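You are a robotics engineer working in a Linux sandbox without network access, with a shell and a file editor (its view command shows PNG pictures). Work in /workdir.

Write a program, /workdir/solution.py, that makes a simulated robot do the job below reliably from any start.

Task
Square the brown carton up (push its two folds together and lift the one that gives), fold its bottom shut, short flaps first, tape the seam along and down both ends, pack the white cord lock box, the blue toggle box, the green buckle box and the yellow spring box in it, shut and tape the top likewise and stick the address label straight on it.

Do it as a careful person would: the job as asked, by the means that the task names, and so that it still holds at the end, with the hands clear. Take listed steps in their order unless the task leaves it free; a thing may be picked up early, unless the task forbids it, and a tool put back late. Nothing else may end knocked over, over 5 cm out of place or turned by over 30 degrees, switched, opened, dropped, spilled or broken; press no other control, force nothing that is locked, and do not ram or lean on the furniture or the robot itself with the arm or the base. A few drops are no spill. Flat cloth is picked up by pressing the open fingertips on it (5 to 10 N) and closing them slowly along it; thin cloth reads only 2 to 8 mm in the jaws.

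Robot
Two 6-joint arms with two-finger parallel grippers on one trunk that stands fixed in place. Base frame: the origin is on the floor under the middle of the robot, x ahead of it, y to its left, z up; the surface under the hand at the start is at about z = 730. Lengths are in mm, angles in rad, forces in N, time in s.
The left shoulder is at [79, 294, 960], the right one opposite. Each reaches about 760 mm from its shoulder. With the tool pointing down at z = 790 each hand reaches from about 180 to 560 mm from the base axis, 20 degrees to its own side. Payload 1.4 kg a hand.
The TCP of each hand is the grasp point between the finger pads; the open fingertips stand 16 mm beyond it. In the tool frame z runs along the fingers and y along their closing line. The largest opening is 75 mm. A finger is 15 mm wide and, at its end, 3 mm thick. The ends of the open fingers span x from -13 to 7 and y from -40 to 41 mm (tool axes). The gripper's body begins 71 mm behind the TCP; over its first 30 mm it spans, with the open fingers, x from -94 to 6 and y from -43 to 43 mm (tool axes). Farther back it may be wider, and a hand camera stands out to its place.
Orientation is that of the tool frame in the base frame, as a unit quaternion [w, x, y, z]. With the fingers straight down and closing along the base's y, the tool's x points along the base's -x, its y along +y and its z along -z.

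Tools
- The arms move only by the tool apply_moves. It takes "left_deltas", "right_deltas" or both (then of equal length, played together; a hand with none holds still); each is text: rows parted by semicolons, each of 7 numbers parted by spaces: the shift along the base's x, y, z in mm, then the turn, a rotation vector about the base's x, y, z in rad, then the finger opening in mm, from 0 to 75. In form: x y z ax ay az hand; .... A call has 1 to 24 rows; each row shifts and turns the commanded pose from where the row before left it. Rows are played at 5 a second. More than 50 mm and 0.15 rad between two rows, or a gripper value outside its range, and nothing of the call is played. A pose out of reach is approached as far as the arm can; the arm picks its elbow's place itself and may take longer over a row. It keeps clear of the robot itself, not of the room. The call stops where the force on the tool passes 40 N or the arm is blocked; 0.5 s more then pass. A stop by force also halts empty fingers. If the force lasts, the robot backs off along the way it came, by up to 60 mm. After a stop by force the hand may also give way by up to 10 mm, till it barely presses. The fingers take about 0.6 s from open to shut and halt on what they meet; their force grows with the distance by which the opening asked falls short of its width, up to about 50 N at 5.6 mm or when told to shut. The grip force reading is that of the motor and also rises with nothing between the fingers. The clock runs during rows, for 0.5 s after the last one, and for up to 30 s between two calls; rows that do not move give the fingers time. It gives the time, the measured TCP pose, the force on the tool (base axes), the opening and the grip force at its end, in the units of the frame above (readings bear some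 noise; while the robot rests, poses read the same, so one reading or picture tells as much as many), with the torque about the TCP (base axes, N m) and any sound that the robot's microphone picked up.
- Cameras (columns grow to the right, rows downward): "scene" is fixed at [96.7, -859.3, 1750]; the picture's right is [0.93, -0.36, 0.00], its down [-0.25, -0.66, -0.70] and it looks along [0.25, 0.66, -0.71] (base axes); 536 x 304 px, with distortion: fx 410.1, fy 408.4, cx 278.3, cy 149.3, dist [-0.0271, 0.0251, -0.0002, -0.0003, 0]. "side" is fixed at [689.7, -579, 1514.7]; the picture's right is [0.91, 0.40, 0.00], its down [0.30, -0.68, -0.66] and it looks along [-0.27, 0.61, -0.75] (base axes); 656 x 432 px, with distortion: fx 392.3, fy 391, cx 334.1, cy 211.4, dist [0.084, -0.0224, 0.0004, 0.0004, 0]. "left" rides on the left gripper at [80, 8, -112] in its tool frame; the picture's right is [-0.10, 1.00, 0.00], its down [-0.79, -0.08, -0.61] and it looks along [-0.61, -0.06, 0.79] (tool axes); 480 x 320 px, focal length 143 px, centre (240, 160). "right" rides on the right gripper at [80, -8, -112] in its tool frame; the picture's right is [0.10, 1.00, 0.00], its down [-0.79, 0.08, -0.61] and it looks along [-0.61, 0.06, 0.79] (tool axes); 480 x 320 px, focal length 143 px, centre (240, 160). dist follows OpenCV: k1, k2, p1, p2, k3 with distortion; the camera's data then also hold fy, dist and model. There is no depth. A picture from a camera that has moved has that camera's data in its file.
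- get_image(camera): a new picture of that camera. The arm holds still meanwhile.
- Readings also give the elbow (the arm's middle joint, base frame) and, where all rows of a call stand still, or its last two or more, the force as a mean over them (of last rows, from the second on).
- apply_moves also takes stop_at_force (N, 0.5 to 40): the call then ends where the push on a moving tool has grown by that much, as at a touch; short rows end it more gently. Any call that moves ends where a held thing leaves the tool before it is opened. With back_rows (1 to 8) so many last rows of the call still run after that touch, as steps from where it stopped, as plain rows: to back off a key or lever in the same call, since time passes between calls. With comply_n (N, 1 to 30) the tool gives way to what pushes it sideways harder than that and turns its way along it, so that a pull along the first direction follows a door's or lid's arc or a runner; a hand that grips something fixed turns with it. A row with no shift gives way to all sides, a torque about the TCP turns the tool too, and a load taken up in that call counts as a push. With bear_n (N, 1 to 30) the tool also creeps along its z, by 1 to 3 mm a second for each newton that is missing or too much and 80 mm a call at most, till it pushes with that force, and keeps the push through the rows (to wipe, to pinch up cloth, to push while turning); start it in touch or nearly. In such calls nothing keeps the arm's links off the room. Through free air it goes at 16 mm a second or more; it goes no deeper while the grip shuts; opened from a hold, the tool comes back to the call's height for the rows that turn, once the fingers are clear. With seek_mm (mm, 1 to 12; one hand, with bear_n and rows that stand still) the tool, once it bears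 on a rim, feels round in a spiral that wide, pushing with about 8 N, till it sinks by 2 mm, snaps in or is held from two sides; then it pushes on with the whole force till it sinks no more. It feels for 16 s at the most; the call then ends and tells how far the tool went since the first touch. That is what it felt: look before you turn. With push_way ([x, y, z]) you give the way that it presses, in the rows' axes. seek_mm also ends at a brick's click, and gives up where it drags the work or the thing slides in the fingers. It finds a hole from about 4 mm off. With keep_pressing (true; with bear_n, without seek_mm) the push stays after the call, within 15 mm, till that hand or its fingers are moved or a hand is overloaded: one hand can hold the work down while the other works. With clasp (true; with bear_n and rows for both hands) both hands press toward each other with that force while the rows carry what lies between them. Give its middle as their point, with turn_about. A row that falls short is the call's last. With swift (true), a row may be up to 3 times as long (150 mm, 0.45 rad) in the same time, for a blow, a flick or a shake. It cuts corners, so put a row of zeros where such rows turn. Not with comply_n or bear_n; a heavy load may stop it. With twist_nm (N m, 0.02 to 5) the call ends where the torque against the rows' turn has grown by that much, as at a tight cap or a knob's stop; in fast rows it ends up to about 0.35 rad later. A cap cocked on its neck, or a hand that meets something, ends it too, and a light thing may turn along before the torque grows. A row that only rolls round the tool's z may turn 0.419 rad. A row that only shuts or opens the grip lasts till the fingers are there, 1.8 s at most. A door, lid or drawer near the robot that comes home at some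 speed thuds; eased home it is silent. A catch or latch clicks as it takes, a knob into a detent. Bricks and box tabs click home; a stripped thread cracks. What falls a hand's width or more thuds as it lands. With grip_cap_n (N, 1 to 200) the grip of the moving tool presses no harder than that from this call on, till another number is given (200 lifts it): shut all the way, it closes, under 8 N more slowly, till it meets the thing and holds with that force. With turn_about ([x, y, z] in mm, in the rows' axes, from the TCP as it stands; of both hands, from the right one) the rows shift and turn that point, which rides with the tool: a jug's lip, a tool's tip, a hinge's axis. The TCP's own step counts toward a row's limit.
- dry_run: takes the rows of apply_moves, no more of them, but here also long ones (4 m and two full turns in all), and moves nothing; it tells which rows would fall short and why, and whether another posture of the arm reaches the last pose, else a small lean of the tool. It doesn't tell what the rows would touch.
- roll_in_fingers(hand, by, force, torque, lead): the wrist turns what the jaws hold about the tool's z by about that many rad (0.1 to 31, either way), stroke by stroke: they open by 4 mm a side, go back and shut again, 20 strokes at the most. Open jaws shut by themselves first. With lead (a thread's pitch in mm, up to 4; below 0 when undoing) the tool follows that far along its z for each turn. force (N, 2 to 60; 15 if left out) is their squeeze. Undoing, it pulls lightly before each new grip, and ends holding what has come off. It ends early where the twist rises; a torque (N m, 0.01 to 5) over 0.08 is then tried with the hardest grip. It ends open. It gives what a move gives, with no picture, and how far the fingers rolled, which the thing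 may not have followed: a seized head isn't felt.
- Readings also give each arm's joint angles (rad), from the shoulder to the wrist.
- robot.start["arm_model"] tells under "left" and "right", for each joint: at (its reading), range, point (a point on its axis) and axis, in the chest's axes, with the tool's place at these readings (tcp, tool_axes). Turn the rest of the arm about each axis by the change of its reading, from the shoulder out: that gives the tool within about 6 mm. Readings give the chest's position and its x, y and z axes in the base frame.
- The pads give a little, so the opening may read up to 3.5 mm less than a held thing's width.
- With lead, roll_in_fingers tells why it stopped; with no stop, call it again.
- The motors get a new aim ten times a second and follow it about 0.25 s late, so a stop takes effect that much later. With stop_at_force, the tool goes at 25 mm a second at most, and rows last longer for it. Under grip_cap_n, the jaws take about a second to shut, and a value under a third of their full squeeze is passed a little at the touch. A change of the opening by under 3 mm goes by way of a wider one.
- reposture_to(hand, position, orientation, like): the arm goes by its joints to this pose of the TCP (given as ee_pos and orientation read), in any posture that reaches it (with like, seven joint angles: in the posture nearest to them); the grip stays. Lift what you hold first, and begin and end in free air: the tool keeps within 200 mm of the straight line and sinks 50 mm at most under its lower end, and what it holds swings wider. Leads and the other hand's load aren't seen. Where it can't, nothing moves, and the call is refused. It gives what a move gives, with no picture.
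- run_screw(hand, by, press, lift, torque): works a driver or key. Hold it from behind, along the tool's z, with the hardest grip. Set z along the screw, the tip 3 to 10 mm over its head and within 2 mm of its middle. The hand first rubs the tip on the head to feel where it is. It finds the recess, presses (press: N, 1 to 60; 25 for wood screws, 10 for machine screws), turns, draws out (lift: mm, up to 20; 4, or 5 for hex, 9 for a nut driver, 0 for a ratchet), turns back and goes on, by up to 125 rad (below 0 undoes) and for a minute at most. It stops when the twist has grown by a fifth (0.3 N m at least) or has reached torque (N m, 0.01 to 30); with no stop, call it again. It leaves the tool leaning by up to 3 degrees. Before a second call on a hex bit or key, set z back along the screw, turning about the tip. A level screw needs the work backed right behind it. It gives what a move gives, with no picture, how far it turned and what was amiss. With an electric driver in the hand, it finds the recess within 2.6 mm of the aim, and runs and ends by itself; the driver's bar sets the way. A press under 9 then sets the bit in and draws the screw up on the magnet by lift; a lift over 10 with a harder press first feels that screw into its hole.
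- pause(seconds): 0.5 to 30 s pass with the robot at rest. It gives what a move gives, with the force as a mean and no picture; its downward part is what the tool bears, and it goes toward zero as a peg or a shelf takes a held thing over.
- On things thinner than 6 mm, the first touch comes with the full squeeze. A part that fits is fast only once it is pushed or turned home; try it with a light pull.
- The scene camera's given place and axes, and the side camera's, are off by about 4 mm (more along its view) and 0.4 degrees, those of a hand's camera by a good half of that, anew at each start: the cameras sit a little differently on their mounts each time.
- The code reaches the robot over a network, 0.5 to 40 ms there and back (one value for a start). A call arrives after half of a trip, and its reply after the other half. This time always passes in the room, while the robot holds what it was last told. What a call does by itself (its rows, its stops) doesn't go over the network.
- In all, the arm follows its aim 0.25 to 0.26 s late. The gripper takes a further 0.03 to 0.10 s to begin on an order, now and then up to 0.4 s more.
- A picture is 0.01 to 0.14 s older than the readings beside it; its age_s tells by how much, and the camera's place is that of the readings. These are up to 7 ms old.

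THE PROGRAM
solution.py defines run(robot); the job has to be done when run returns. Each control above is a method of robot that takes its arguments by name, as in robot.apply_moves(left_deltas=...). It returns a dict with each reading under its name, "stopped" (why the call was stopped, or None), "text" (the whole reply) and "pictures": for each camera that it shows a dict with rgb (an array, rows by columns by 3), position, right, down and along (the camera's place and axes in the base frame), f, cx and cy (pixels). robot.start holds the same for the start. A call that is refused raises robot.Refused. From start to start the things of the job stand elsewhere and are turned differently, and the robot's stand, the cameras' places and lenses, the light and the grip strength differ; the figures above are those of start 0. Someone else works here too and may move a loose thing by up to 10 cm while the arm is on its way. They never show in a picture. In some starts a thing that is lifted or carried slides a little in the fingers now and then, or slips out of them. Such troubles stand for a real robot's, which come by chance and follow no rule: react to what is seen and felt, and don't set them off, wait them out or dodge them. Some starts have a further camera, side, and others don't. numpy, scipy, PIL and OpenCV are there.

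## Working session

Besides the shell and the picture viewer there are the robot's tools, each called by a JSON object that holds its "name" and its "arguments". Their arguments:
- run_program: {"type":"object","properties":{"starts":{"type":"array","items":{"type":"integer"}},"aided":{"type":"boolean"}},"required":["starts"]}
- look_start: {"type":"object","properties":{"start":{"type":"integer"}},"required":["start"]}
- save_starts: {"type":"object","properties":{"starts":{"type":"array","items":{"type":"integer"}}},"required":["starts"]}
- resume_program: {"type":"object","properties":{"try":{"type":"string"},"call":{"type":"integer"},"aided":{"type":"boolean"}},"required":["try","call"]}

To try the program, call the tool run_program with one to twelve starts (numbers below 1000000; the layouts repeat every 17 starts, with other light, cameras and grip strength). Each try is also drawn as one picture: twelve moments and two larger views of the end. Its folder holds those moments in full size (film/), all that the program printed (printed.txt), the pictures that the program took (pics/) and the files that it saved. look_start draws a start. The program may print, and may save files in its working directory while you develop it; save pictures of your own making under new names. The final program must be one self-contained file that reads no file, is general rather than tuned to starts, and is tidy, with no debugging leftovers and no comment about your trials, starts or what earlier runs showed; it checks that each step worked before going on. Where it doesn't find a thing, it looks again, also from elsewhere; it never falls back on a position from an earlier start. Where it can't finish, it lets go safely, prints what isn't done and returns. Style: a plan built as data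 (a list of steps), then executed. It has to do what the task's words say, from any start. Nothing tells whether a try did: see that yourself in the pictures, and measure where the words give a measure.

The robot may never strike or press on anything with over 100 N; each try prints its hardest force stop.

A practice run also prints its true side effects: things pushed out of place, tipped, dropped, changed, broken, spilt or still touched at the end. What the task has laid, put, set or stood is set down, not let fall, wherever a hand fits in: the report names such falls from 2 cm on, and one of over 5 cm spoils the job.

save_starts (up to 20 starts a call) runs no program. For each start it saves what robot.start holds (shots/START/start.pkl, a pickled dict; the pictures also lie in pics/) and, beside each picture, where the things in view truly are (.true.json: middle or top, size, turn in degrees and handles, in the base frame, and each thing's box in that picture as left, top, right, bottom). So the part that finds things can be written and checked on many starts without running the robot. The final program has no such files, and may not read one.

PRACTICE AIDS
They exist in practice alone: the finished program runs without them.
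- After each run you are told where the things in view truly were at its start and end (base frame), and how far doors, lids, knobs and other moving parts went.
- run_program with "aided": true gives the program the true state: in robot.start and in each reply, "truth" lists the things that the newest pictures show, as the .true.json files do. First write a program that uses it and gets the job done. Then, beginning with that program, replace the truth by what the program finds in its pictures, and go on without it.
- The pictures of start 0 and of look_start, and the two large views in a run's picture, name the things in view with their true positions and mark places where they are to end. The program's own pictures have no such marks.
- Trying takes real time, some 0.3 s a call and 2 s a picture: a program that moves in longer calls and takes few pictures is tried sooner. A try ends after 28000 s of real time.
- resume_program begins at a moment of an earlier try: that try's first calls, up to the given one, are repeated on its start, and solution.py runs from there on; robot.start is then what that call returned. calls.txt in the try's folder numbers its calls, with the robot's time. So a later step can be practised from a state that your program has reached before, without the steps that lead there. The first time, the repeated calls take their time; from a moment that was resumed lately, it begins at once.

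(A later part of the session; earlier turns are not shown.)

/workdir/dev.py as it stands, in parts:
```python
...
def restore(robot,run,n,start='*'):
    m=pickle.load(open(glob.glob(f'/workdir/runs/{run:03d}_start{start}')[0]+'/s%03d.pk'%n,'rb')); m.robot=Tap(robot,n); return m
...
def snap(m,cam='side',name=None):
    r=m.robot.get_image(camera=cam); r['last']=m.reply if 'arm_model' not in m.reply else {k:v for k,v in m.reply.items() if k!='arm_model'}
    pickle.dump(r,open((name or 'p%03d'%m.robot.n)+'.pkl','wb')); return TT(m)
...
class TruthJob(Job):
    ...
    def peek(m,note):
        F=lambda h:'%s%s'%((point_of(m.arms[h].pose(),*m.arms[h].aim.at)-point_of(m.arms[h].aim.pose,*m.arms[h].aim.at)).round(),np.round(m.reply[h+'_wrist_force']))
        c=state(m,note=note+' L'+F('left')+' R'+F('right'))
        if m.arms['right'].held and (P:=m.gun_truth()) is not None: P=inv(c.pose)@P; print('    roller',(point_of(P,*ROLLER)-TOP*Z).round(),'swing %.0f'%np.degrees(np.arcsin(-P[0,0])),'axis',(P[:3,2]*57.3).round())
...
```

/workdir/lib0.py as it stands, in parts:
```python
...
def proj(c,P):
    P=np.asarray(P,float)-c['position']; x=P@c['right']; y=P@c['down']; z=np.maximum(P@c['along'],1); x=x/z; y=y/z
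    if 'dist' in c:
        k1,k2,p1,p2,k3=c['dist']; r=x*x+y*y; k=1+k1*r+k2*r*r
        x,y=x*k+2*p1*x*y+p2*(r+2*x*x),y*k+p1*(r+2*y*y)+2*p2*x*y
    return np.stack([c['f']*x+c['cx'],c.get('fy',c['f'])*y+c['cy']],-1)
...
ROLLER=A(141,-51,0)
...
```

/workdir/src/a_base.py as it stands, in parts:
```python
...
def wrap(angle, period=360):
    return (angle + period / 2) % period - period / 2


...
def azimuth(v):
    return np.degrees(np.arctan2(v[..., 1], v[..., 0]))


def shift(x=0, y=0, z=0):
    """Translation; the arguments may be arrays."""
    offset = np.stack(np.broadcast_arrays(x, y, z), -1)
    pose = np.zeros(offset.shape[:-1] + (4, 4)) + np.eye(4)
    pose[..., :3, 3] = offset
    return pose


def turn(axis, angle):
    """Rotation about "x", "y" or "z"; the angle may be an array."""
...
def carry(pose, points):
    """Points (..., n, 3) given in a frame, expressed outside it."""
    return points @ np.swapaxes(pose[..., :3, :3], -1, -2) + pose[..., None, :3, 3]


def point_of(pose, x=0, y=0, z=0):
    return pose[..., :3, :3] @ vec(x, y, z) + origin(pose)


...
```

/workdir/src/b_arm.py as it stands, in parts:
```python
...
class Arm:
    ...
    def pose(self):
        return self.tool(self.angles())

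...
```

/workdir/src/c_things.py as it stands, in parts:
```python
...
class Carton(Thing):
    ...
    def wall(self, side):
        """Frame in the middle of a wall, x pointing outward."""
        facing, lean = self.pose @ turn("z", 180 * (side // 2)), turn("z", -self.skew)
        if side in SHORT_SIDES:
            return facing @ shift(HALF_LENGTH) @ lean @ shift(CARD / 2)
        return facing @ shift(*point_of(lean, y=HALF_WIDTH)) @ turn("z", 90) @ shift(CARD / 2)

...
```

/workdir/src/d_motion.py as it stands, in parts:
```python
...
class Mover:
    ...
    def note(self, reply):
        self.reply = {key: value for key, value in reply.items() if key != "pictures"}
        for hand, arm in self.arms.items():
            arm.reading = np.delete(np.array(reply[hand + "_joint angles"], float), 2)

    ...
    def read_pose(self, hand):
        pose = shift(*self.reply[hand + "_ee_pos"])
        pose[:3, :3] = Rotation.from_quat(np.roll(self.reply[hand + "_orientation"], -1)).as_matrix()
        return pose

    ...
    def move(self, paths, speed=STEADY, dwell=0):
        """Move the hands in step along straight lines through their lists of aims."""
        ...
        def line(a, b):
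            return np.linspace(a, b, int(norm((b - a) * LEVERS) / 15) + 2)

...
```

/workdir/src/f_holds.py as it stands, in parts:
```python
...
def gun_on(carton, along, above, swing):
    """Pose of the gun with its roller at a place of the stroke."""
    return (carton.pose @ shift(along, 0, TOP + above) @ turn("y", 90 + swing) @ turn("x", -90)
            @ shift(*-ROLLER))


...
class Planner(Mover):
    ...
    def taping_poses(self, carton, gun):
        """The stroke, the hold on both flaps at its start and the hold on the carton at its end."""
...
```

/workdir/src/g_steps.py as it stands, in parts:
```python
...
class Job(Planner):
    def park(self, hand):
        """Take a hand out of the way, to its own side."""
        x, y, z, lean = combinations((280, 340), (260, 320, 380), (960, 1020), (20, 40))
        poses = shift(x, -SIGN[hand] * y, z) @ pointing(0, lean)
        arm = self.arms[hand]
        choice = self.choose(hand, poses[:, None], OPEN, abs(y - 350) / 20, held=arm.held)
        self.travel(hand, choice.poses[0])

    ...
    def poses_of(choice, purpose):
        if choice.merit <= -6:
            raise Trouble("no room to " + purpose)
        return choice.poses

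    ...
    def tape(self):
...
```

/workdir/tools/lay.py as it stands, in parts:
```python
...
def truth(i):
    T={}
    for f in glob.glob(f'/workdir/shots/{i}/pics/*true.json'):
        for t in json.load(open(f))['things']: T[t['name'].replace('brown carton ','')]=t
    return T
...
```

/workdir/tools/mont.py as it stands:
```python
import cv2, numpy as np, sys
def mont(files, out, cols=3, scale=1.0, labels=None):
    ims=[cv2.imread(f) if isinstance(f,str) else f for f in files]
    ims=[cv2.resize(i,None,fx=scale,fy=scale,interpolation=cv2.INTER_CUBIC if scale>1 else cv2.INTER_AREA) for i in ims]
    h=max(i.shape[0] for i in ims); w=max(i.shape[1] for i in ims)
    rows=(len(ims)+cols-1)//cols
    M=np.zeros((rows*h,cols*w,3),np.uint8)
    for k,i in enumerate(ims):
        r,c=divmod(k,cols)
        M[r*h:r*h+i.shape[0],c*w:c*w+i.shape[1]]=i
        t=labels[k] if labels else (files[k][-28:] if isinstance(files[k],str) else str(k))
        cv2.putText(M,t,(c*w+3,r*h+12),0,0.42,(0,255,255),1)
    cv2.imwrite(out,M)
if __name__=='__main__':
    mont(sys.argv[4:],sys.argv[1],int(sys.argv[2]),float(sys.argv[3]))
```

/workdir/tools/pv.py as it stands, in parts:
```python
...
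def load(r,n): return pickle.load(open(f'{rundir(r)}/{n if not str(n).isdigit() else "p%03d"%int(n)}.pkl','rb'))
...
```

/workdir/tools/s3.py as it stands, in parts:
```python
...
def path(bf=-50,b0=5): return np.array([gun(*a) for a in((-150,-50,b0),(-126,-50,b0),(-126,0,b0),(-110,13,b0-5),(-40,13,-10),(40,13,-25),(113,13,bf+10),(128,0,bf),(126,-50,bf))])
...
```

{"name": "resume_program", "arguments": {"try": "054_start4", "call": 157, "aided": true}}

```text
start 4: the program ran to its end; ended at 317 s after 18 calls; force stops 0; side effects: pk carton back bottom is still touched; pk gun is still touched; picture: runs/059_start4/film.png
truly, at the start (base frame, mm): white cord lock box middle [525.0, 378.0, 748.0], turned 149.0 degrees; brown carton inside top [408.0, 23.0, 808.0], turned -90.0 degrees; blue toggle box middle [325.0, 371.0, 748.0], turned -108.0 degrees; green buckle box middle [616.0, 167.0, 748.0], turned -173.0 degrees; yellow spring box middle [493.0, 209.0, 748.0], turned 143.0 degrees; address label middle [643.0, -357.0, 805.0], turned -90.0 degrees; brown carton back bottom flap middle [364.0, -127.0, 741.0], turned to 0.0 degrees (shut 90.0, open 0.0); brown carton left bottom flap middle [368.0, 58.0, 738.0], turned to 0.0 degrees (shut 90.0, open 0.0); brown carton front bottom flap middle [364.0, 23.0, 732.0], turned to 0.0 degrees (shut 90.0, open 0.0); brown carton right bottom flap middle [368.0, -162.0, 734.0], turned to -0.0 degrees (shut 90.0, open 0.0); brown carton left wall middle [448.0, 58.0, 738.0], turned to 2.0 degrees (shut 90.0, open 0.0); brown carton back wall middle [448.0, -127.0, 741.0], turned to 178.0 degrees (shut 90.0, open 0.0); brown carton right wall middle [448.0, -162.0, 734.0], turned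 to 2.0 degrees (shut 90.0, open 0.0); brown carton left top flap middle [528.0, 58.0, 738.0], turned to 0.0 degrees (shut 90.0, open 0.0); brown carton front top flap middle [532.0, 23.0, 732.0], turned to 0.0 degrees (shut 90.0, open 0.0); brown carton back top flap middle [532.0, -127.0, 741.0], turned to 0.0 degrees (shut 90.0, open 0.0)
truly, at the end (base frame, mm): brown carton middle [374.0, -95.0, 851.0], turned -46.0 degrees; white cord lock box middle [525.0, 378.0, 748.0], turned 149.0 degrees; brown carton inside top [429.0, -41.0, 891.0], turned -46.0 degrees; blue toggle box middle [325.0, 371.0, 748.0], turned -108.0 degrees; green buckle box middle [616.0, 167.0, 748.0], turned -173.0 degrees; yellow spring box middle [491.0, 217.0, 748.0], turned 145.0 degrees; address label middle [643.0, -357.0, 805.0], turned -90.0 degrees; brown carton back bottom flap middle [461.0, -19.0, 897.0], turned to 90.6 degrees (shut 90.0, open 0.0); brown carton left bottom flap middle [378.0, 8.0, 888.0], turned to 98.1 degrees (shut 90.0, open 0.0); red tape gun middle [290.0, 97.0, 1028.0], turned -48.0 degrees; brown carton back wall middle [488.0, 8.0, 851.0], turned to 92.6 degrees (shut 90.0, open 0.0); brown carton left wall middle [353.0, 36.0, 851.0], turned to 87.4 degrees (shut 90.0, open 0.0); brown carton front bottom flap middle [401.0, -68.0, 897.0], turned to 90.5 degrees (shut 90.0, open 0.0); brown carton right bottom flap middle [484.0, -96.0, 887.0], turned to 100.0 degrees (shut 90.0, open 0.0); brown carton right wall middle [510.0, -123.0, 851.0], turned to 87.4 degrees (shut 90.0, open 0.0); brown carton front top flap middle [374.0, -95.0, 768.0], turned to -0.2 degrees (shut 90.0, open 0.0)
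truly, parts that move: brown carton back bottom flap turns from 90 (shut) to 0 (open) degrees: 0 at the start, 0 to 90.6 on the way, 90.6 at the end; brown carton left bottom flap turns from 90 (shut) to 0 (open) degrees: 0 at the start, 0 to 98.1 on the way, 98.1 at the end; brown carton front bottom flap turns from 90 (shut) to 0 (open) degrees: 0 at the start, 0 to 90.5 on the way, 90.5 at the end; brown carton right bottom flap turns from 90 (shut) to 0 (open) degrees: -0 at the start, -0 to 100 on the way, 100 at the end; brown carton left wall turns from 90 (shut) to 0 (open) degrees: 2 at the start, 2 to 87.4 on the way, 87.4 at the end; brown carton back wall turns from 90 (shut) to 0 (open) degrees: 178 at the start, 92.6 to 178 on the way, 92.6 at the end; brown carton right wall turns from 90 (shut) to 0 (open) degrees: 2 at the start, 2 to 87.4 on the way, 87.4 at the end; brown carton left top flap turns from 90 (shut) to 0 (open) degrees: 0 at the start, 0 to 0 on the way, 0 at the end
#159  L[-1. -0. -3.][-1. -1. 21.] R[-3.  9.  0.][-0. -2. -5.] c [431. -44. 851.] yaw 134 skew 3 [ 98.  90. 100.  91.]
    roller [109.  -6.  15.] swing 35 axis [-2. 57. -1.]
#161  L[-1. -0. -3.][-2. -0. 20.] R[-3.  0. -5.][-1.  1. -3.] c [431. -44. 851.] yaw 134 skew 3 [ 98.  90. 100.  91.]
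    roller [126.   2. -13.] swing 42 axis [-0. 57. -0.]
  !! 162 heard: rip
#163  L[-1. -0. -3.][-1. -2. 21.] R[-3.  2. -5.][-3.  5. -3.] c [431. -44. 851.] yaw 134 skew 3 [ 98.  90. 100.  91.]
    roller [128.   2. -15.] swing 41 axis [-0. 57. -0.]
  !! 164 heard: rip
#165  L[-1. -0. -3.][-1. -0. 20.] R[-2.  2. -2.][-4.  3. -3.] c [431. -44. 851.] yaw 134 skew 3 [ 98.  90. 100.  91.]
    roller [126.   1. -20.] swing 41 axis [-1. 57. -0.]
#167  L[-1. -0. -3.][-1. -1. 21.] R[-3.  3. -2.][-2.  4. -2.] c [431. -44. 851.] yaw 134 skew 3 [ 98.  90. 100.  91.]
    roller [126.   1. -28.] swing 41 axis [-1. 57. -0.]
  !! 168 heard: snap
#169  L[-1. -0. -3.][-1. -1. 20.] R[1. 4. 7.][-4.  3. -0.] c [431. -44. 851.] yaw 134 skew 3 [ 98.  90. 100.  91.]
    roller [126.  -3. -30.] swing 41 axis [ 1. 57. -2.]
#171  L[-0.  1. -3.][-1.  0. 21.] R[ 6.  7. 21.][-4.  3.  2.] c [431. -44. 851.] yaw 134 skew 3 [ 98.  90. 100.  91.]
    roller [126.  -3. -29.] swing 41 axis [ 2. 57. -3.]
#173  L[-0.  1. -3.][-1. -1. 21.] R[0. 3. 7.][-4.  2. -4.] c [431. -44. 851.] yaw 134 skew 3 [ 98.  90. 100.  91.]
    roller [126. -24. -44.] swing 42 axis [ 2. 57.  0.]
#175  L[-0.  1. -2.][-0. -0. 21.] R[2. 1. 1.][ 0.  0. -5.] c [431. -44. 851.] yaw 135 skew 3 [ 98.  90. 100.  91.]
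    roller [144.   3. -10.] swing 41 axis [ 4. 57. -1.]
```

```bash
cd /workdir && python tools/pv.py 59 5 280 150 401,-14,890
```

```text
(no output)
```

View /workdir/v/m.png

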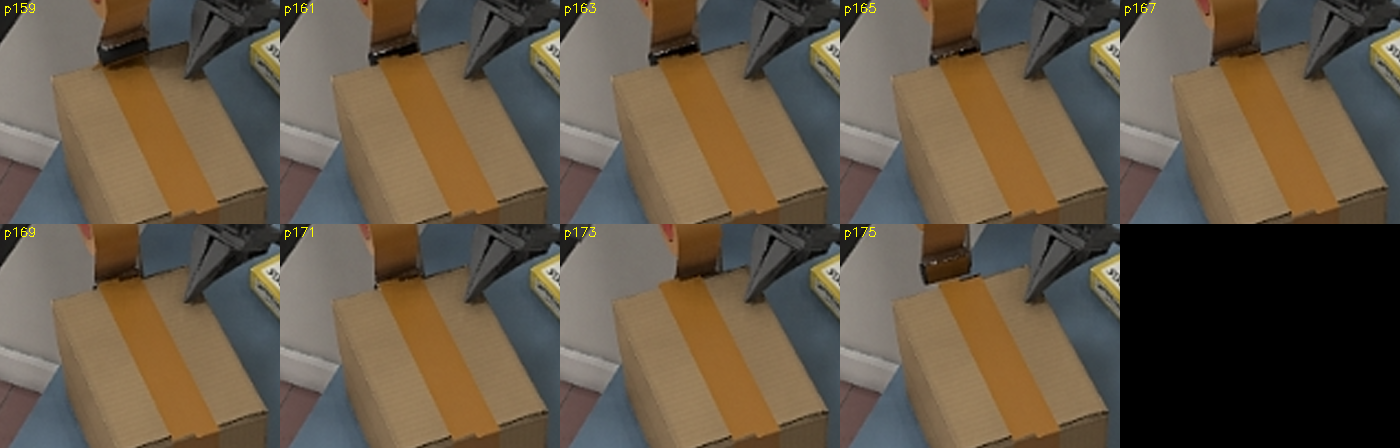

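```bash
cd /workdir && cat > solution.py <<'E'
import sys; sys.path.insert(0,'/workdir')
from dev import *
def run(robot):
    m=self=restore(robot,54,150); carton=m.things['carton']; along=carton.pose[:3,0]; right=m.arms['right']
    _, straddle, pin = (self.poses_of(choice, "tape the seam") for choice in self.taping_poses(carton, right.held))
    def roll(u,w,swing, push=(0, 0),tilt=0,side=0):
        F=carton.pose@shift(u,side,TOP+w)
        return Aim(F@turn('x',tilt)@shift(y=side)@inv(F)@gun_on(carton, u, w, swing) @ inv(right.held.pose), 0, push[0] * along + push[1] * Z, point_of(right.held.pose, *ROLLER))
    self.move({"left": [Aim(straddle[1], OPEN), Aim(straddle[0], OPEN)]}, SLOW); m.park('left')
    for u,t,s,f in ((-30,4,0,6),(-10,4,0,6),(-5,8,0,6),(15,8,0,6),(20,-5,0,6),(40,-5,0,6),(45,-4,-14,6),(65,-4,-14,6),(80,-4,-25,6),(100,-4,-25,6)):
        self.move({'right':[roll(u,12.5+24*sin(abs(t)),5+(u+35)*.15,(1,-f),t,s)]},6); m.peek('r')
E
```

```text
(no output)
```

{"name": "resume_program", "arguments": {"try": "054_start4", "call": 150, "aided": true}}

```text
start 4: the program ran to its end; ended at 305 s after 22 calls; force stops 0; side effects: pk gun is still touched; picture: runs/060_start4/film.png
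truly, at the start (base frame, mm): white cord lock box middle [525.0, 378.0, 748.0], turned 149.0 degrees; brown carton inside top [408.0, 23.0, 808.0], turned -90.0 degrees; blue toggle box middle [325.0, 371.0, 748.0], turned -108.0 degrees; green buckle box middle [616.0, 167.0, 748.0], turned -173.0 degrees; yellow spring box middle [493.0, 209.0, 748.0], turned 143.0 degrees; address label middle [643.0, -357.0, 805.0], turned -90.0 degrees; brown carton back bottom flap middle [364.0, -127.0, 741.0], turned to 0.0 degrees (shut 90.0, open 0.0); brown carton left bottom flap middle [368.0, 58.0, 738.0], turned to 0.0 degrees (shut 90.0, open 0.0); brown carton front bottom flap middle [364.0, 23.0, 732.0], turned to 0.0 degrees (shut 90.0, open 0.0); brown carton right bottom flap middle [368.0, -162.0, 734.0], turned to -0.0 degrees (shut 90.0, open 0.0); brown carton left wall middle [448.0, 58.0, 738.0], turned to 2.0 degrees (shut 90.0, open 0.0); brown carton back wall middle [448.0, -127.0, 741.0], turned to 178.0 degrees (shut 90.0, open 0.0); brown carton right wall middle [448.0, -162.0, 734.0], turned to 2.0 degrees (shut 90.0, open 0.0); brown carton left top flap middle [528.0, 58.0, 738.0], turned to 0.0 degrees (shut 90.0, open 0.0); brown carton front top flap middle [532.0, 23.0, 732.0], turned to 0.0 degrees (shut 90.0, open 0.0); brown carton back top flap middle [532.0, -127.0, 741.0], turned to 0.0 degrees (shut 90.0, open 0.0)
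truly, at the end (base frame, mm): brown carton middle [374.0, -95.0, 851.0], turned -46.0 degrees; white cord lock box middle [525.0, 378.0, 748.0], turned 149.0 degrees; brown carton inside top [428.0, -42.0, 891.0], turned -46.0 degrees; blue toggle box middle [325.0, 371.0, 748.0], turned -108.0 degrees; green buckle box middle [616.0, 167.0, 748.0], turned -173.0 degrees; yellow spring box middle [491.0, 217.0, 748.0], turned 145.0 degrees; address label middle [643.0, -357.0, 805.0], turned -90.0 degrees; red tape gun middle [362.0, 48.0, 1060.0], turned -35.0 degrees; brown carton left bottom flap middle [378.0, 8.0, 888.0], turned to 98.1 degrees (shut 90.0, open 0.0); brown carton left wall middle [353.0, 36.0, 851.0], turned to 87.4 degrees (shut 90.0, open 0.0); brown carton back bottom flap middle [461.0, -19.0, 897.0], turned to 90.6 degrees (shut 90.0, open 0.0); brown carton front bottom flap middle [401.0, -69.0, 897.0], turned to 90.5 degrees (shut 90.0, open 0.0); brown carton back wall middle [488.0, 7.0, 851.0], turned to 92.6 degrees (shut 90.0, open 0.0); brown carton right bottom flap middle [484.0, -96.0, 887.0], turned to 100.0 degrees (shut 90.0, open 0.0); brown carton left top flap middle [353.0, 36.0, 772.0], turned to 0.9 degrees (shut 90.0, open 0.0); brown carton right wall middle [509.0, -124.0, 851.0], turned to 87.4 degrees (shut 90.0, open 0.0)
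truly, parts that move: brown carton back bottom flap turns from 90 (shut) to 0 (open) degrees: 0 at the start, 0 to 90.6 on the way, 90.6 at the end; brown carton left bottom flap turns from 90 (shut) to 0 (open) degrees: 0 at the start, 0 to 98.1 on the way, 98.1 at the end; brown carton front bottom flap turns from 90 (shut) to 0 (open) degrees: 0 at the start, 0 to 90.5 on the way, 90.5 at the end; brown carton right bottom flap turns from 90 (shut) to 0 (open) degrees: -0 at the start, -0 to 100 on the way, 100 at the end; brown carton left wall turns from 90 (shut) to 0 (open) degrees: 2 at the start, 2 to 87.4 on the way, 87.4 at the end; brown carton back wall turns from 90 (shut) to 0 (open) degrees: 178 at the start, 92.6 to 178 on the way, 92.6 at the end; brown carton right wall turns from 90 (shut) to 0 (open) degrees: 2 at the start, 2 to 87.4 on the way, 87.4 at the end; brown carton left top flap turns from 90 (shut) to 0 (open) degrees: 0 at the start, 0 to 0.9 on the way, 0.9 at the end
  !! 153 heard: rip
#154 r L[ 0. -1.  1.][ 1. -1.  0.] R[-1.  3.  0.][-2. -1.  0.] c [431. -44. 851.] yaw 134 skew 3 [ 98.  90. 100.  90.]
    roller [-28.  -2.  12.] swing 5 axis [-1. 57.  3.]
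  !! 155 heard: rip
#156 r L[ 0. -1.  1.][0. 0. 0.] R[-4.  3. -1.][-0. -1.  2.] c [431. -44. 851.] yaw 134 skew 3 [ 98.  90. 100.  90.]
    roller [-9.  2. 13.] swing 9 axis [-2. 57.  4.]
#158 r L[ 0. -1.  1.][1. 0. 1.] R[-2.  3. -2.][-0. -1. -1.] c [431. -44. 851.] yaw 134 skew 3 [ 98.  90. 100.  90.]
    roller [-3.  1. 14.] swing 9 axis [-3. 57.  8.]
  !! 159 heard: rip
#160 r L[-0. -1. -0.][ 0. -0.  0.] R[-4.  4. -1.][ 2. -0.  3.] c [431. -44. 851.] yaw 134 skew 3 [ 98.  90. 100.  91.]
    roller [18.  1. 13.] swing 12 axis [-1. 57.  8.]
  !! 161 heard: rip
#162 r L[-0. -1. -0.][ 0. -1.  0.] R[-5.  4. -0.][1. 1. 3.] c [431. -44. 851.] yaw 134 skew 3 [ 98.  90. 100.  91.]
    roller [23.  1. 13.] swing 13 axis [-1. 57. -5.]
  !! 163 heard: rip
#164 r L[-0. -1. -0.][1. 0. 0.] R[-3.  2. -0.][1. 0. 2.] c [431. -44. 851.] yaw 134 skew 3 [ 98.  90. 100.  90.]
    roller [43.  1. 13.] swing 16 axis [-1. 57. -5.]
#166 r L[-0. -1. -0.][ 1.  0. -0.] R[-3.  4. -1.][ 0. -1.  1.] c [431. -44. 851.] yaw 134 skew 3 [ 98.  90. 100.  90.]
    roller [ 48. -14.  13.] swing 16 axis [-0. 57. -4.]
#168 r L[-0. -1. -0.][ 1. -0. -0.] R[-1.  4. -1.][ 1. -0.  3.] c [431. -44. 851.] yaw 134 skew 3 [ 98.  90. 100.  90.]
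    roller [ 67. -15.  13.] swing 20 axis [-1. 57. -4.]
#170 r L[-0. -1. -0.][1. 1. 1.] R[-1.  5.  0.][-0. -2.  2.] c [431. -44. 851.] yaw 134 skew 3 [ 98.  90. 100.  90.]
    roller [ 83. -26.  13.] swing 22 axis [-2. 57. -4.]
#172 r L[-0. -0. -0.][1. 0. 0.] R[-2.  4. -1.][-1. -2.  2.] c [431. -44. 851.] yaw 134 skew 3 [ 98.  90. 100.  91.]
    roller [102. -26.  12.] swing 24 axis [-2. 57. -4.]
```

```bash
cd /workdir && python tools/pv.py 60 5 280 150 421,-34,890
```

```text
(no output)
```

View /workdir/v/m.png

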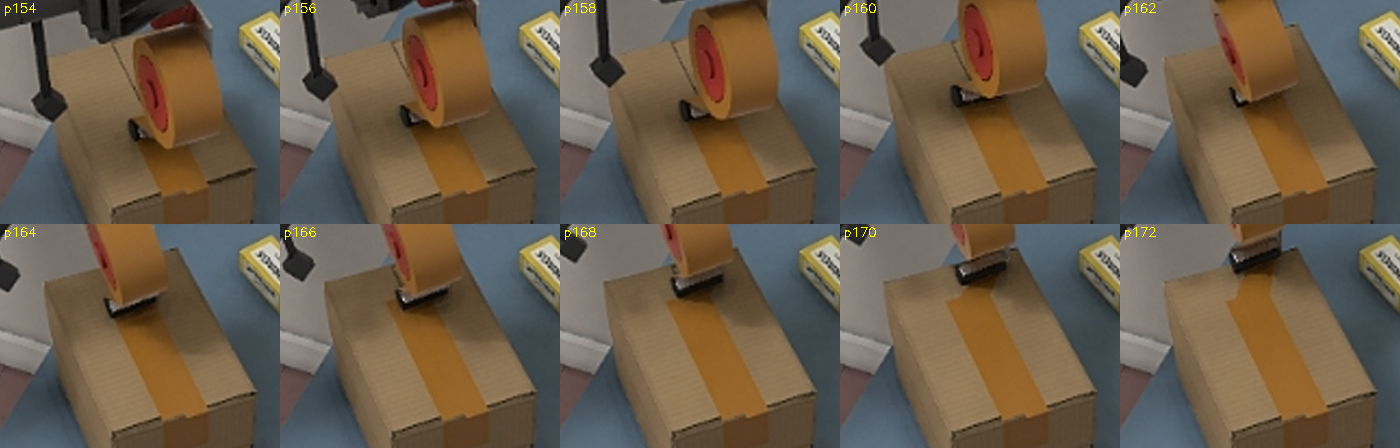

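```bash
cd /workdir
sed -n 152,162p lib0.py; cat > tools/t1.py <<'E'
import sys; sys.path[:0]=['/workdir','/workdir/tools']
from pv import load,mont; import lib0, pickle
from dev import *
m=pickle.load(open('runs/055_start4/s185.pk','rb')); C=m.things['carton']
def rect(c,F,s=4):
    u,v=np.meshgrid(np.arange(-90,90,1/s),np.arange(20,-100,-1/s))
    P=carry(F,np.stack([0*u+CARD/2,u,v+TOP],-1).reshape(-1,3)); q=lib0.proj(c,P).reshape(*u.shape,2).astype('f4')
    im=cv2.remap(c['rgb'][:,:,::-1],q[...,0],q[...,1],cv2.INTER_CUBIC); im=np.clip(im*1.6,0,255).astype('u1')
    for z in range(0,70,10): cv2.line(im,(0,(20+z)*s),(40*s,(20+z)*s),(0,255,0))
    return im
d=load(55,'far'); c=dict(d['pictures']['left']); a=m.arms['left']; m.note(d['last'])
T=a.pose()@inv(m.read_pose('left'))
c['position']=point_of(T,*c['position'])
for k in('right','down','along'): c[k]=T[:3,:3]@c[k]
mont([rect(c,C.wall(0)),rect(load(55,185)['pictures']['side'],C.wall(2))],'v/m.png',2)
E
python tools/t1.py
```

```text
def rectify(c,o,ex,ey,w,h,s=2):
    """picture of plane through o, w x h mm, s px/mm; ex to the right, ey up"""
    X,Y=np.meshgrid((np.arange(int(w*s))/s-w/2),(h/2-np.arange(int(h*s))/s))
    u=proj(c,np.array(o)+X[...,None]*ex+Y[...,None]*ey).astype(np.float32)
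    return cv2.remap(c['rgb'][:,:,::-1],u[...,0],u[...,1],cv2.INTER_CUBIC)
def grid(im,w,h,s=2,st=20):
    im=im.copy()
    for x in range(-int(w/2)//st*st,int(w/2),st):
        for y in range(-int(h/2)//st*st,int(h/2),st):
            cv2.circle(im,(int((x+w/2)*s),int((h/2-y)*s)),2 if x%100==0 or y%100==0 else 1,(0,255,0),-1)
    return im
```

View /workdir/v/m.png

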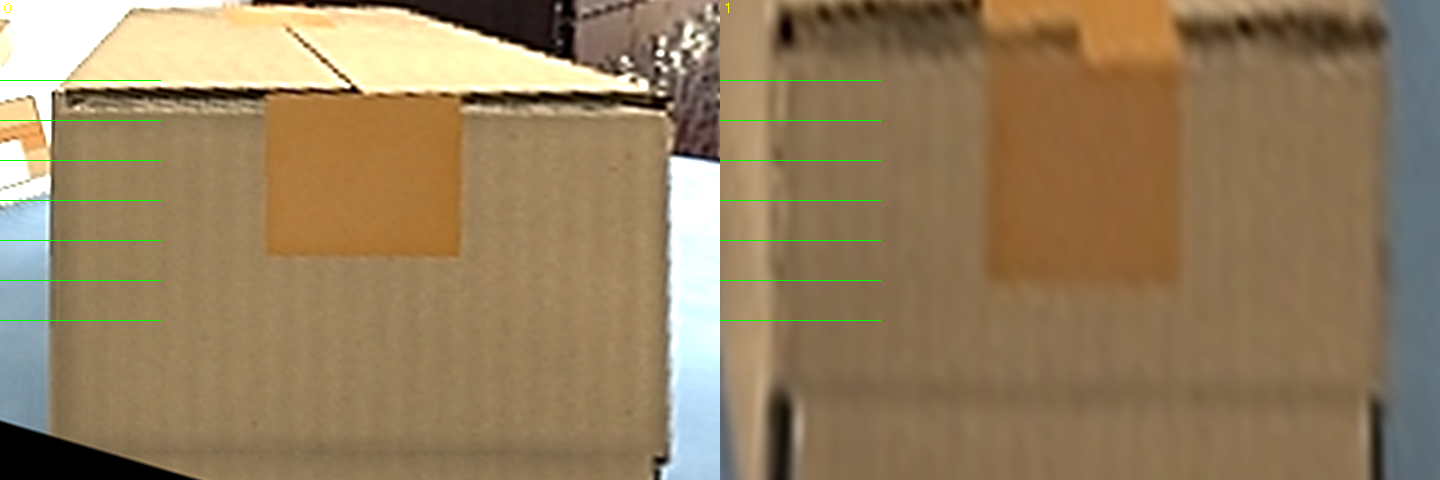

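```bash
cd /workdir && cat tools/lay.py | head -30; cat > tools/t1.py <<'E'
import sys; sys.path[:0]=['/workdir','/workdir/tools']
from dev import *
from lay import truth
for i in range(17):
    T=truth(i); s='%2d '%i
    for b in BOXES:
        if b in T: c=vec(*T[b]['centre']); d=c-vec(60,300,748); s+='(%3.0f,%4.0f r%3.0f a%3.0f) '%(c[0],c[1],norm(d),wrap(T[b]['yaw']-azimuth(d),180))
        else: s+='(      missing       ) '
    g=T.get('red tape gun')
    if g: s+=' gun (%3.0f,%4.0f) %4.0f'%(*g['centre'][:2],azimuth(vec(*g['centre'])-vec(*g['handles'][0]))-10.4)
    l=T.get('address label')
    if l: s+=' lab (%3.0f,%4.0f) %3.0f'%(*l['centre'][:2],l['yaw']+90)
    print(s)
E
python tools/t1.py
```

```text
import sys,glob,json,pickle; sys.path[:0]=['/workdir','/workdir/tools']
from lib0 import *
from mont import mont
def truth(i):
    T={}
    for f in glob.glob(f'/workdir/shots/{i}/pics/*true.json'):
        for t in json.load(open(f))['things']: T[t['name'].replace('brown carton ','')]=t
    return T
def start(i): return pickle.load(open(f'/workdir/shots/{i}/start.pkl','rb'))
if __name__=='__main__':
  ims=[]
  for i in range(17):
    T=truth(i); T.update(truth(i+17)); S=start(i); s=.24; W,H=1500,1000; o=A(420,0,730)
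    im=rectify(S['pictures']['scene'],o,A(0,-1,0),A(1,0,0),W,H,s); im2=rectify(S['pictures']['side'],o,A(0,-1,0),A(1,0,0),W,H,s)
    im=np.where(im2.sum(-1,keepdims=True)>0,im2,im).copy()
    px=lambda p:(int((W/2-p[1])*s),int((H/2-(p[0]-o[0]))*s))
    def rect(c,yaw,a,b,col):
        c=A(*c); cv2.polylines(im,[np.array([px(c+hd(yaw)*a/2*i+hd(yaw+90)*b/2*j) for i,j in((1,1),(1,-1),(-1,-1),(-1,1))])],True,col,1)
    for n,t in T.items():
        if 'size' in t and 'centre' in t and n!='brown carton': rect(t['centre'],t['yaw'],*t['size'][:2],(0,0,255) if 'gun' in n else (255,0,255))
    oo,R,*_=carton_from_truth(T); yaw=deg(np.arctan2(R[1,0],R[0,0])); rect(oo-R[:,0]*75,yaw,370,243,(0,255,255))
    for h in BASE: cv2.circle(im,px(BASE[h]),4,(0,255,0),-1)
    cv2.drawMarker(im,px((450,0)),(0,255,0),cv2.MARKER_CROSS,10)
    print(i,(oo-R[:,0]*75).round()[:2],round(yaw-90),'gun',T.get('red tape gun',{}).get('centre'),T.get('red tape gun',{}).get('yaw'),'lab',T['address label']['centre'][:2],T['address label']['yaw']+90)
    ims.append(im)
  mont(ims,'/workdir/v/m.png',4,1.0,[str(i) for i in range(17)])
 0 (332, 212 r286 a 47) (457, 361 r402 a 28) (471, 257 r413 a-14) (592, 223 r538 a 76)  lab (638,-318) -16
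 1 (693, 300 r633 a-23) (652, 437 r608 a 35) (469, 429 r429 a-30) (538, 504 r520 a-19)  lab (693,-257)   0
 2 (174, 461 r197 a -7) ( 71, 510 r210 a-47) (411, 482 r395 a 24) (277, 647 r409 a-40)  lab (710, 202)  40
 3 (338, 340 r281 a 11) (306, 223 r258 a-11) (527, 240 r471 a-85) (605, 399 r554 a-79)  lab (632,-307)  36
 4 (525, 378 r471 a-41) (325, 371 r274 a 57) (616, 167 r572 a 20) (493, 209 r442 a-25)  lab (643,-357)   0
 5 (430, 217 r379 a 33) (477, 323 r418 a 24) (626, 172 r580 a 47) (599, 427 r554 a-87)  lab (790,-240) -26
 6 (404, 257 r347 a 75) (395, 378 r344 a  6) (557, 242 r500 a 75) (675, 359 r618 a 10)  lab (622,-275) -14
 7 (598, 183 r551 a 43) (323, 342 r266 a-56) (601,  33 r603 a 88) (455, 328 r396 a  5)  lab (607,-334)  36
 8 (350, 257 r293 a-52) (375, 363 r321 a -5) (483, 292 r423 a 72) (568,  93 r549 a-52)  lab (534,-265) -20
 9 (373, 212 r325 a-58) (292, 322 r233 a  9) (547, 243 r490 a 65) (434, 345 r377 a-78)  lab (685,-301)  -1
10 (570, 158 r529 a 30) (483, 324 r424 a-41) (713, 143 r672 a-84) (691, 337 r632 a -2)  lab (680,-236) -17
11 (595, 243 r538 a-86) (619, 440 r576 a-63) (408, 334 r350 a  5) (446, 452 r415 a 24)  lab (623,-159) -21
12 (428, 255 r371 a 27) (240, 374 r195 a  5) (542,  69 r534 a-78) (406, 441 r374 a 25)  lab (543,-307)   0
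13 (285, 203 r245 a 10) (428, 277 r369 a 84) (444, 391 r395 a-43) (243, 337 r187 a 32)  lab (617,-326) -21
14 (544, 272 r485 a 79) (667, 385 r613 a-44) (483, 432 r443 a-25) (604, 493 r577 a-17)  lab (745,-164) -25
15 (453,  36 r473 a 42) (534, 186 r488 a 58) (572, -15 r601 a -7) (644,  65 r630 a-71)  lab (303,-485) -58
16 (316, 261 r259 a-86) (673, 347 r615 a  8) (609, 132 r574 a 45) (426, 333 r367 a 37)  lab (705,-304)  18
```

```bash
cd /workdir
python tools/mont.py v/m.png 3 1 $(for i in 0 2 5 10 12 15 20 24 30; do ls shots/$i/pics/*scene.png; done)
```

```text
(no output)
```

View /workdir/v/m.png

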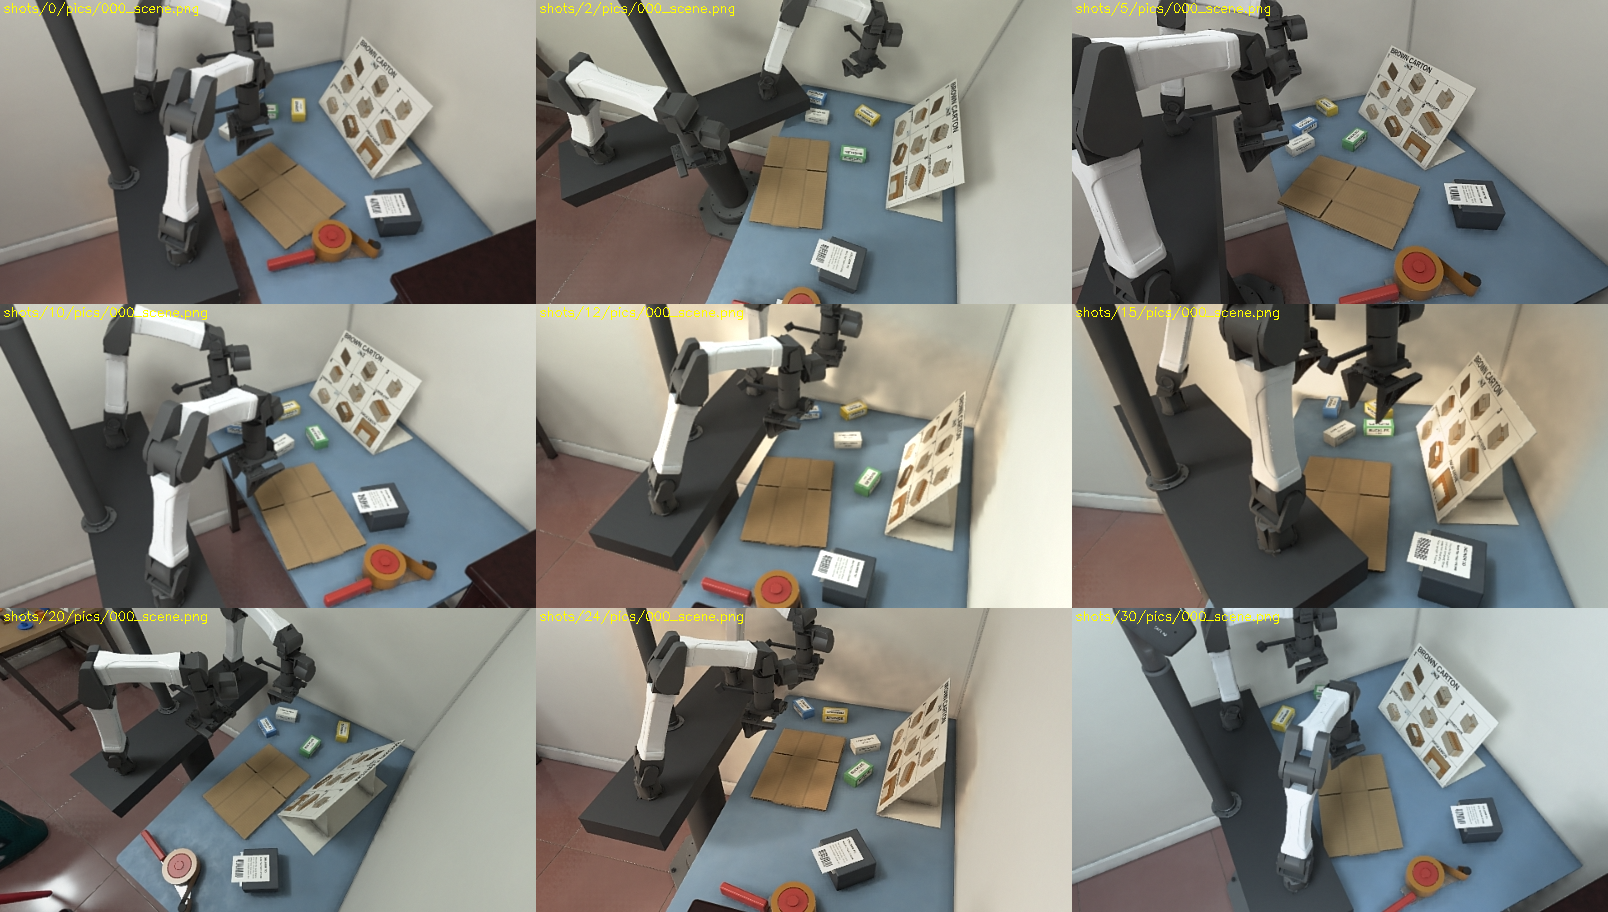

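```bash
cd /workdir && for r in 029 047 048 049; do echo "## $r"; cat runs/${r}_start4/solution.py; done; cut -c1-150 runs/029_start4/printed.txt | head -40; sed -n 189,191p lib0.py
```

```text
## 029
import sys,os
sys.path.insert(0,'/workdir')
from lib0 import *
def run(robot):
    b=Bot(robot); b.quiet=True
    tip=lambda p,R,g=0:(p-R[:,2]*16,R,g)
    hook=lambda p,R,d:(p-R@A(0,-37.5,16-d),R,75)
    T=lambda h:b.pose(h)[0]+b.pose(h)[1][:,2]*16
    b.state(); o,R,th,*_=b.C; ey=R[:,0]
    lf=o+ey*110; lf[2]=730; rf=lf-ey*370
    lean=lambda a:frame_zy(-UP+ey*np.tan(rad(a)),ey)
    RL=lean(-20); RR=lean(-2)
    b.go(left=tip(lf+ey*14+UP*30,RL),right=tip(rf-ey*14+UP*30,RR),still=1)
    b.go(left=loaded('left',*tip(lf+ey*14-UP*6,RL),-UP*4),right=loaded('right',*tip(rf-ey*14-UP*6,RR),-UP*4),step=8)
    z={h:T(h)[2]-730 for h in BASE}
    b.go(left=loaded('left',*tip(lf+UP*z['left'],RL),-UP*4-ey*5),right=loaded('right',*tip(rf+UP*z['right'],RR),-UP*4+ey*5),step=8)
    def geo(th):
        H=rf+ey*(150-np.interp(th,[28,42,60,80],[0,25,60,100])); return H+ey*223+UP*z['left'],H-ey*150*np.cos(rad(th))+UP*(150*np.sin(rad(th))+z['right'])
    def at(th,F,dz=0):
        l,f=geo(th); RL=lean(-np.clip(th-55,20,60))
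        return dict(left=loaded('left',*tip(l-ey*F*.45+UP*(10 if 20<th<85 else 0),RL),-ey*F-UP*(F*np.sin(rad(th))*.45 if 20<th<85 else 3)),right=loaded('right',*tip(f+ey*(F*.45-3)-UP*np.interp(th,[0,10,60,85],[0,5,10,25]),RR),ey*F+UP*F*np.sin(rad(th))*.4))
    for th,F in [(0,8),(10,10),(10,16),(10,22),(18,18),(28,12),(42,8),(60,5),(80,4),(86,3)]:
        b.go(**at(th,F),step=10)
        print(th,F,T('left'),T('right'),b.last['right_wrist_force'],end=''); b.state()
    l,_=geo(90); H=l-ey*223; H[2]=730+z['right']; arc=lambda th,r=155:H-ey*r*np.cos(rad(th))+UP*r*np.sin(rad(th))
    b.go(right=[tip(arc(t)-UP*35,RR) for t in (70,55,40)]+[tip(arc(35)-UP*35-ey*30,RR),tip(arc(35)+UP*40-ey*30,RR)],step=10); b.state()
    RR=lean(22); th=b.C[2]
    b.go(right=[hook(arc(th)+UP*40-ey*25,RR,20),hook(arc(th)-ey*25,RR,20)],step=10)
    b.go(right=[loaded('right',*hook(arc(t),RR,20),ey*2) for t in (40,55,70,85,100)],left=[at(t,2)['left'] for t in (86,86,90,100,100)],step=8); b.state()
    at=lambda th,Fy,Fz:loaded('right',*hook(arc(th),RR,28),ey*Fy-UP*Fz,at=RR@A(0,37.5,16))
    b.go(right=at(102,1,5),step=5); b.state()
    b.go(left=b.rel('left',ey*150+UP*50),step=15); b.state()
    for th in (115,135,152):
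        b.go(right=at(th,0,3),step=8); print(T('right'),b.last['right_wrist_force'],end=''); b.state()
    b.go(right=[at(t,0,0) for t in (135,120,105)],step=8); b.go(right=b.rel('right',UP*50)); b.state()
## 047
import sys,os
sys.path.insert(0,'/workdir')
from lib0 import *
def run(robot):
    b=resume(robot,46,225); b.quiet=True
    for i in range(3): b.go(right=b.rel('right',UP*45),step=10); print('up',i)
    ex=hd(73); H=A(383,-431,757)-ex*53-hd(163)*17; R=frame_zx(-UP,ex)
    b.go(right=b.rel('right',(30,-300,0)))
    b.go(right=jpath('right',b.cmd['right'],(H+UP*100,R,0))); b.go(right=(H,R,0),step=10,still=2)
    b.go(right=b.rel('right',g=60),still=3); b.go(right=b.rel('right',UP*130))
    def lab(c='side'):
        b.pic(c); l=b.T.get('address label',{}); print(b.n,b.pose('right')[0],b.last['right_wrist_force'],b.last['right_finger_gap'],[l.get(k) for k in('centre','yaw','tilt','foot_top_z')])
    R=tilt(0,68)@Rz(np.pi/2); P=A(586+18,-357,805)-R[:,2]*16
    b.go(right=jpath('right',b.cmd['right'],(P+A(-60,0,60),R,40))+[(P+A(-45,0,0),R,40)],still=2); lab(); lab('right')
    b.go(right=(P,R,40),step=8,still=2); e=P-b.pose('right')[0]; b.go(right=(P+e,R,40),still=2); lab(); lab('right')
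    b.go(right=b.rel('right',g=0),still=4); lab()
    b.go(right=b.rel('right',(-10,0,20)),step=5); lab()
    b.go(right=b.rel('right',(-20,0,40)),step=5); lab()
    b.go(right=b.rel('right',(-60,0,100)),step=15); lab(); lab('right')
## 048
import sys,os
sys.path.insert(0,'/workdir')
from lib0 import *
def run(robot):
    b=resume(robot,47,249); b.quiet=True
    tip=lambda p,R,g=0:(p-R[:,2]*16,R,g)
    T=lambda h:b.pose(h)[0]+b.pose(h)[1][:,2]*16
    b.state(); o,R,th,*_=b.C; c=o+R@A(-75*np.cos(rad(th)),77,0); u=unit(R[:,0]*A(1,1,0)); f=np.cross(u,UP); G=c+UP*47.5-f*30; print(G)
    def lab(c='side'):
        b.pic(c); l=b.T.get('address label',{}); print(b.n,T('right'),b.last['right_wrist_force'],b.last['right_finger_gap'],[l.get(k) for k in('centre','yaw','tilt','foot_top_z')])
    R=tilt(97,68)@Rz(np.pi/2); P=G-u*42
    b.go(right=b.rel('right',UP*50))
    b.go(right=jpath('right',b.cmd['right'],tip(P+UP*90+u*15,R)),still=2); lab()
    for z,d in((50,15),(30,6),(12,1)): b.go(right=tip(P+UP*z+u*d,R),step=6,still=2); lab()
    b.go(right=loaded('right',*tip(P+UP*3,R),-UP*1.5),step=6,still=2); lab()
    b.go(right=b.rel('right',UP*5,g=12),still=3); lab()
    b.go(right=b.rel('right',-u*20+UP*3),step=4,still=2); lab()
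    b.go(right=b.rel('right',-u*30+UP*10),step=4,still=2); lab()
    R=tilt(97,35)
    b.go(right=b.rel('right',UP*50)); b.go(right=jpath('right',b.cmd['right'],tip(G+UP*50,R)))
    for d in (38,0,-38):
        b.go(right=[tip(G+u*d+UP*20,R),loaded('right',*tip(G+u*d,R),-UP*6)],step=8,still=2); lab(); b.go(right=[tip(G+u*d,R),tip(G+u*d+UP*25,R)],step=8)
    b.go(right=b.rel('right',UP*30-u*150)); lab(); b.state()
## 049
import sys,os
sys.path.insert(0,'/workdir')
from lib0 import *
def run(robot):
    b=resume(robot,48,261); b.quiet=True
    tip=lambda p,R,g=0:(p-R[:,2]*16,R,g)
    T=lambda h:b.pose(h)[0]+b.pose(h)[1][:,2]*16
    b.state(); o,R,th,*_=b.C; u=unit(R[:,0]*A(1,1,0)); G=A(347,27,899)
    def lab(c='side'):
        b.pic(c); l=b.T.get('address label',{}); print(b.n,T('right').round(),b.last['right_wrist_force'],b.last['left_wrist_force'],[l.get(k) for k in('centre','yaw','tilt','foot_top_z')])
    R=tilt(-83,35)
    b.go(left=jpath('left',b.cmd['left'],tip(G+u*38+UP*50,R)))
    def press(d): b.go(left=[tip(G+u*d+UP*20,R),loaded('left',*tip(G+u*d,R),-UP*7)],step=8,still=3); lab()
    def lift(d): b.go(left=[tip(G+u*d,R),tip(G+u*d+UP*25,R)],step=8)
    press(38); lift(38); press(5)
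    b.go(right=b.rel('right',UP*8,g=12),still=3); lab()
    for i in range(3): b.go(right=b.rel('right',-u*15+UP*2),step=4,still=2); lab()
    b.go(right=b.rel('right',-u*60+UP*20),step=8)
    lift(5); lab(); press(-38); lift(-38)
    b.go(left=b.rel('left',UP*30+u*150)); lab(); b.state()
 #1 th=2  mid [448. -52. 736.] u [0. 1. 0.] w [ 1. -0.  0.] 
0 8 [449.21 127.84 732.37] [ 449.16 -238.52  730.31] [-0.7, -9.7, 0.3] #6 th=2  mid [448. -53. 736.] u [-0.  1. -0.] w [ 1.  0. -0.] 
10 10 [448.97 127.47 732.56] [ 446.9  -236.88  743.4 ] [0.4, -11.6, -1.3] #8 th=2  mid [447. -52. 743.] u [ 0.    1.   -0.03] w [ 1. -0.  0.] 
10 16 [448.46 125.08 732.99] [ 449.06 -233.49  747.5 ] [-0.2, -17.8, 1.4] #10 th=8  mid [448. -52. 745.] u [-0.  1. -0.] w [1. 0. 0.] 
10 22 [448.3  122.92 733.32] [ 450.56 -230.36  751.7 ] [0.5, -25.2, 2.7] #12 th=10  mid [449. -51. 747.] u [-0.01  1.    0.  ] w [ 1.    0.01 -0.  ] 
18 18 [448.71 124.51 733.18] [ 451.43 -225.76  777.9 ] [0.0, -18.1, 3.8] #14 th=20  mid [449. -48. 760.] u [-0.01  1.    0.  ] w [1.   0.01 0.  ] 
28 12 [448.69 127.   733.25] [ 451.95 -217.78  800.71] [0.8, -11.3, 4.2] #16 th=30  mid [449. -43. 771.] u [-0.01  1.   -0.  ] w [1.   0.01 0.  ] 
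42 8 [443.94 112.36 732.68] [ 449.92 -215.79  828.9 ] [-0.1, -6.1, 2.5] #18 th=44  mid [446. -48. 786.] u [-0.02  1.    0.  ] w [1.   0.02 0.  ] 
60 5 [444.47  83.11 733.  ] [ 448.83 -217.95  853.7 ] [0.4, -3.8, 3.1] #20 th=58  mid [446. -64. 798.] u [-0.01  1.    0.01] w [ 1.    0.01 -0.  ] 
80 4 [447.1   66.96 733.18] [ 449.25 -215.91  862.81] [-0.3, -4.7, 5.5] #22 th=66  mid [447. -70. 803.] u [-0.    1.    0.01] w [1. 0. 0.] 
86 3 [447.79  67.72 733.02] [ 449.18 -202.44  868.41] [-0.6, -2.9, 3.9] #24 th=72  mid [447. -63. 806.] u [-0.    1.    0.01] w [1. 0. 0.] 
 #27 th=22  mid [ 451. -146.  762.] u [0.01 1.   0.  ] w [ 1.   -0.01  0.  ] 
 #31 th=105  mid [451. -55. 812.] u [ 0.01  1.   -0.03] w [ 1.   -0.01  0.  ] 
 #33 th=108 lt=1 mid [452. -54. 807.] u [-0.    1.    0.02] w [1. 0. 0.] 
 #35 th=107 lt=1 mid [452. -53. 805.] u [-0.01  1.   -0.  ] w [ 1.    0.01 -0.  ] 
[444.77 -86.25 853.36] [-1.1, -1.3, 0.4] #37 th=122 lt=1 mid [451. -33. 797.] u [-0.  1.  0.] w [ 1.  0. -0.] 
[445.2  -46.81 834.64] [-1.8, -2.6, 4.7] #39 th=135 lt=1 mid [453.  -2. 786.] u [ 0.01  1.   -0.  ] w [ 1.   -0.01 -0.  ] 
[448.38 -31.09 832.57] [-3.5, -7.8, 18.5] #41 th=135 lt=1 mid [457.  13. 786.] u [ 0.02  1.   -0.  ] w [ 1.   -0.02  0.  ] 
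 #44 th=92 lt=1 mid [456. -37. 809.] u [ 0.02  1.   -0.  ] w [ 1.   -0.02  0.  ] 
def tilt(az,a,x=None):
    """tool pointing toward azimuth az, a deg off straight down"""
    z=hd(az)*np.sin(rad(a))-UP*np.cos(rad(a)); return frame_zx(z,-hd(az)-UP if x is None else x)
```

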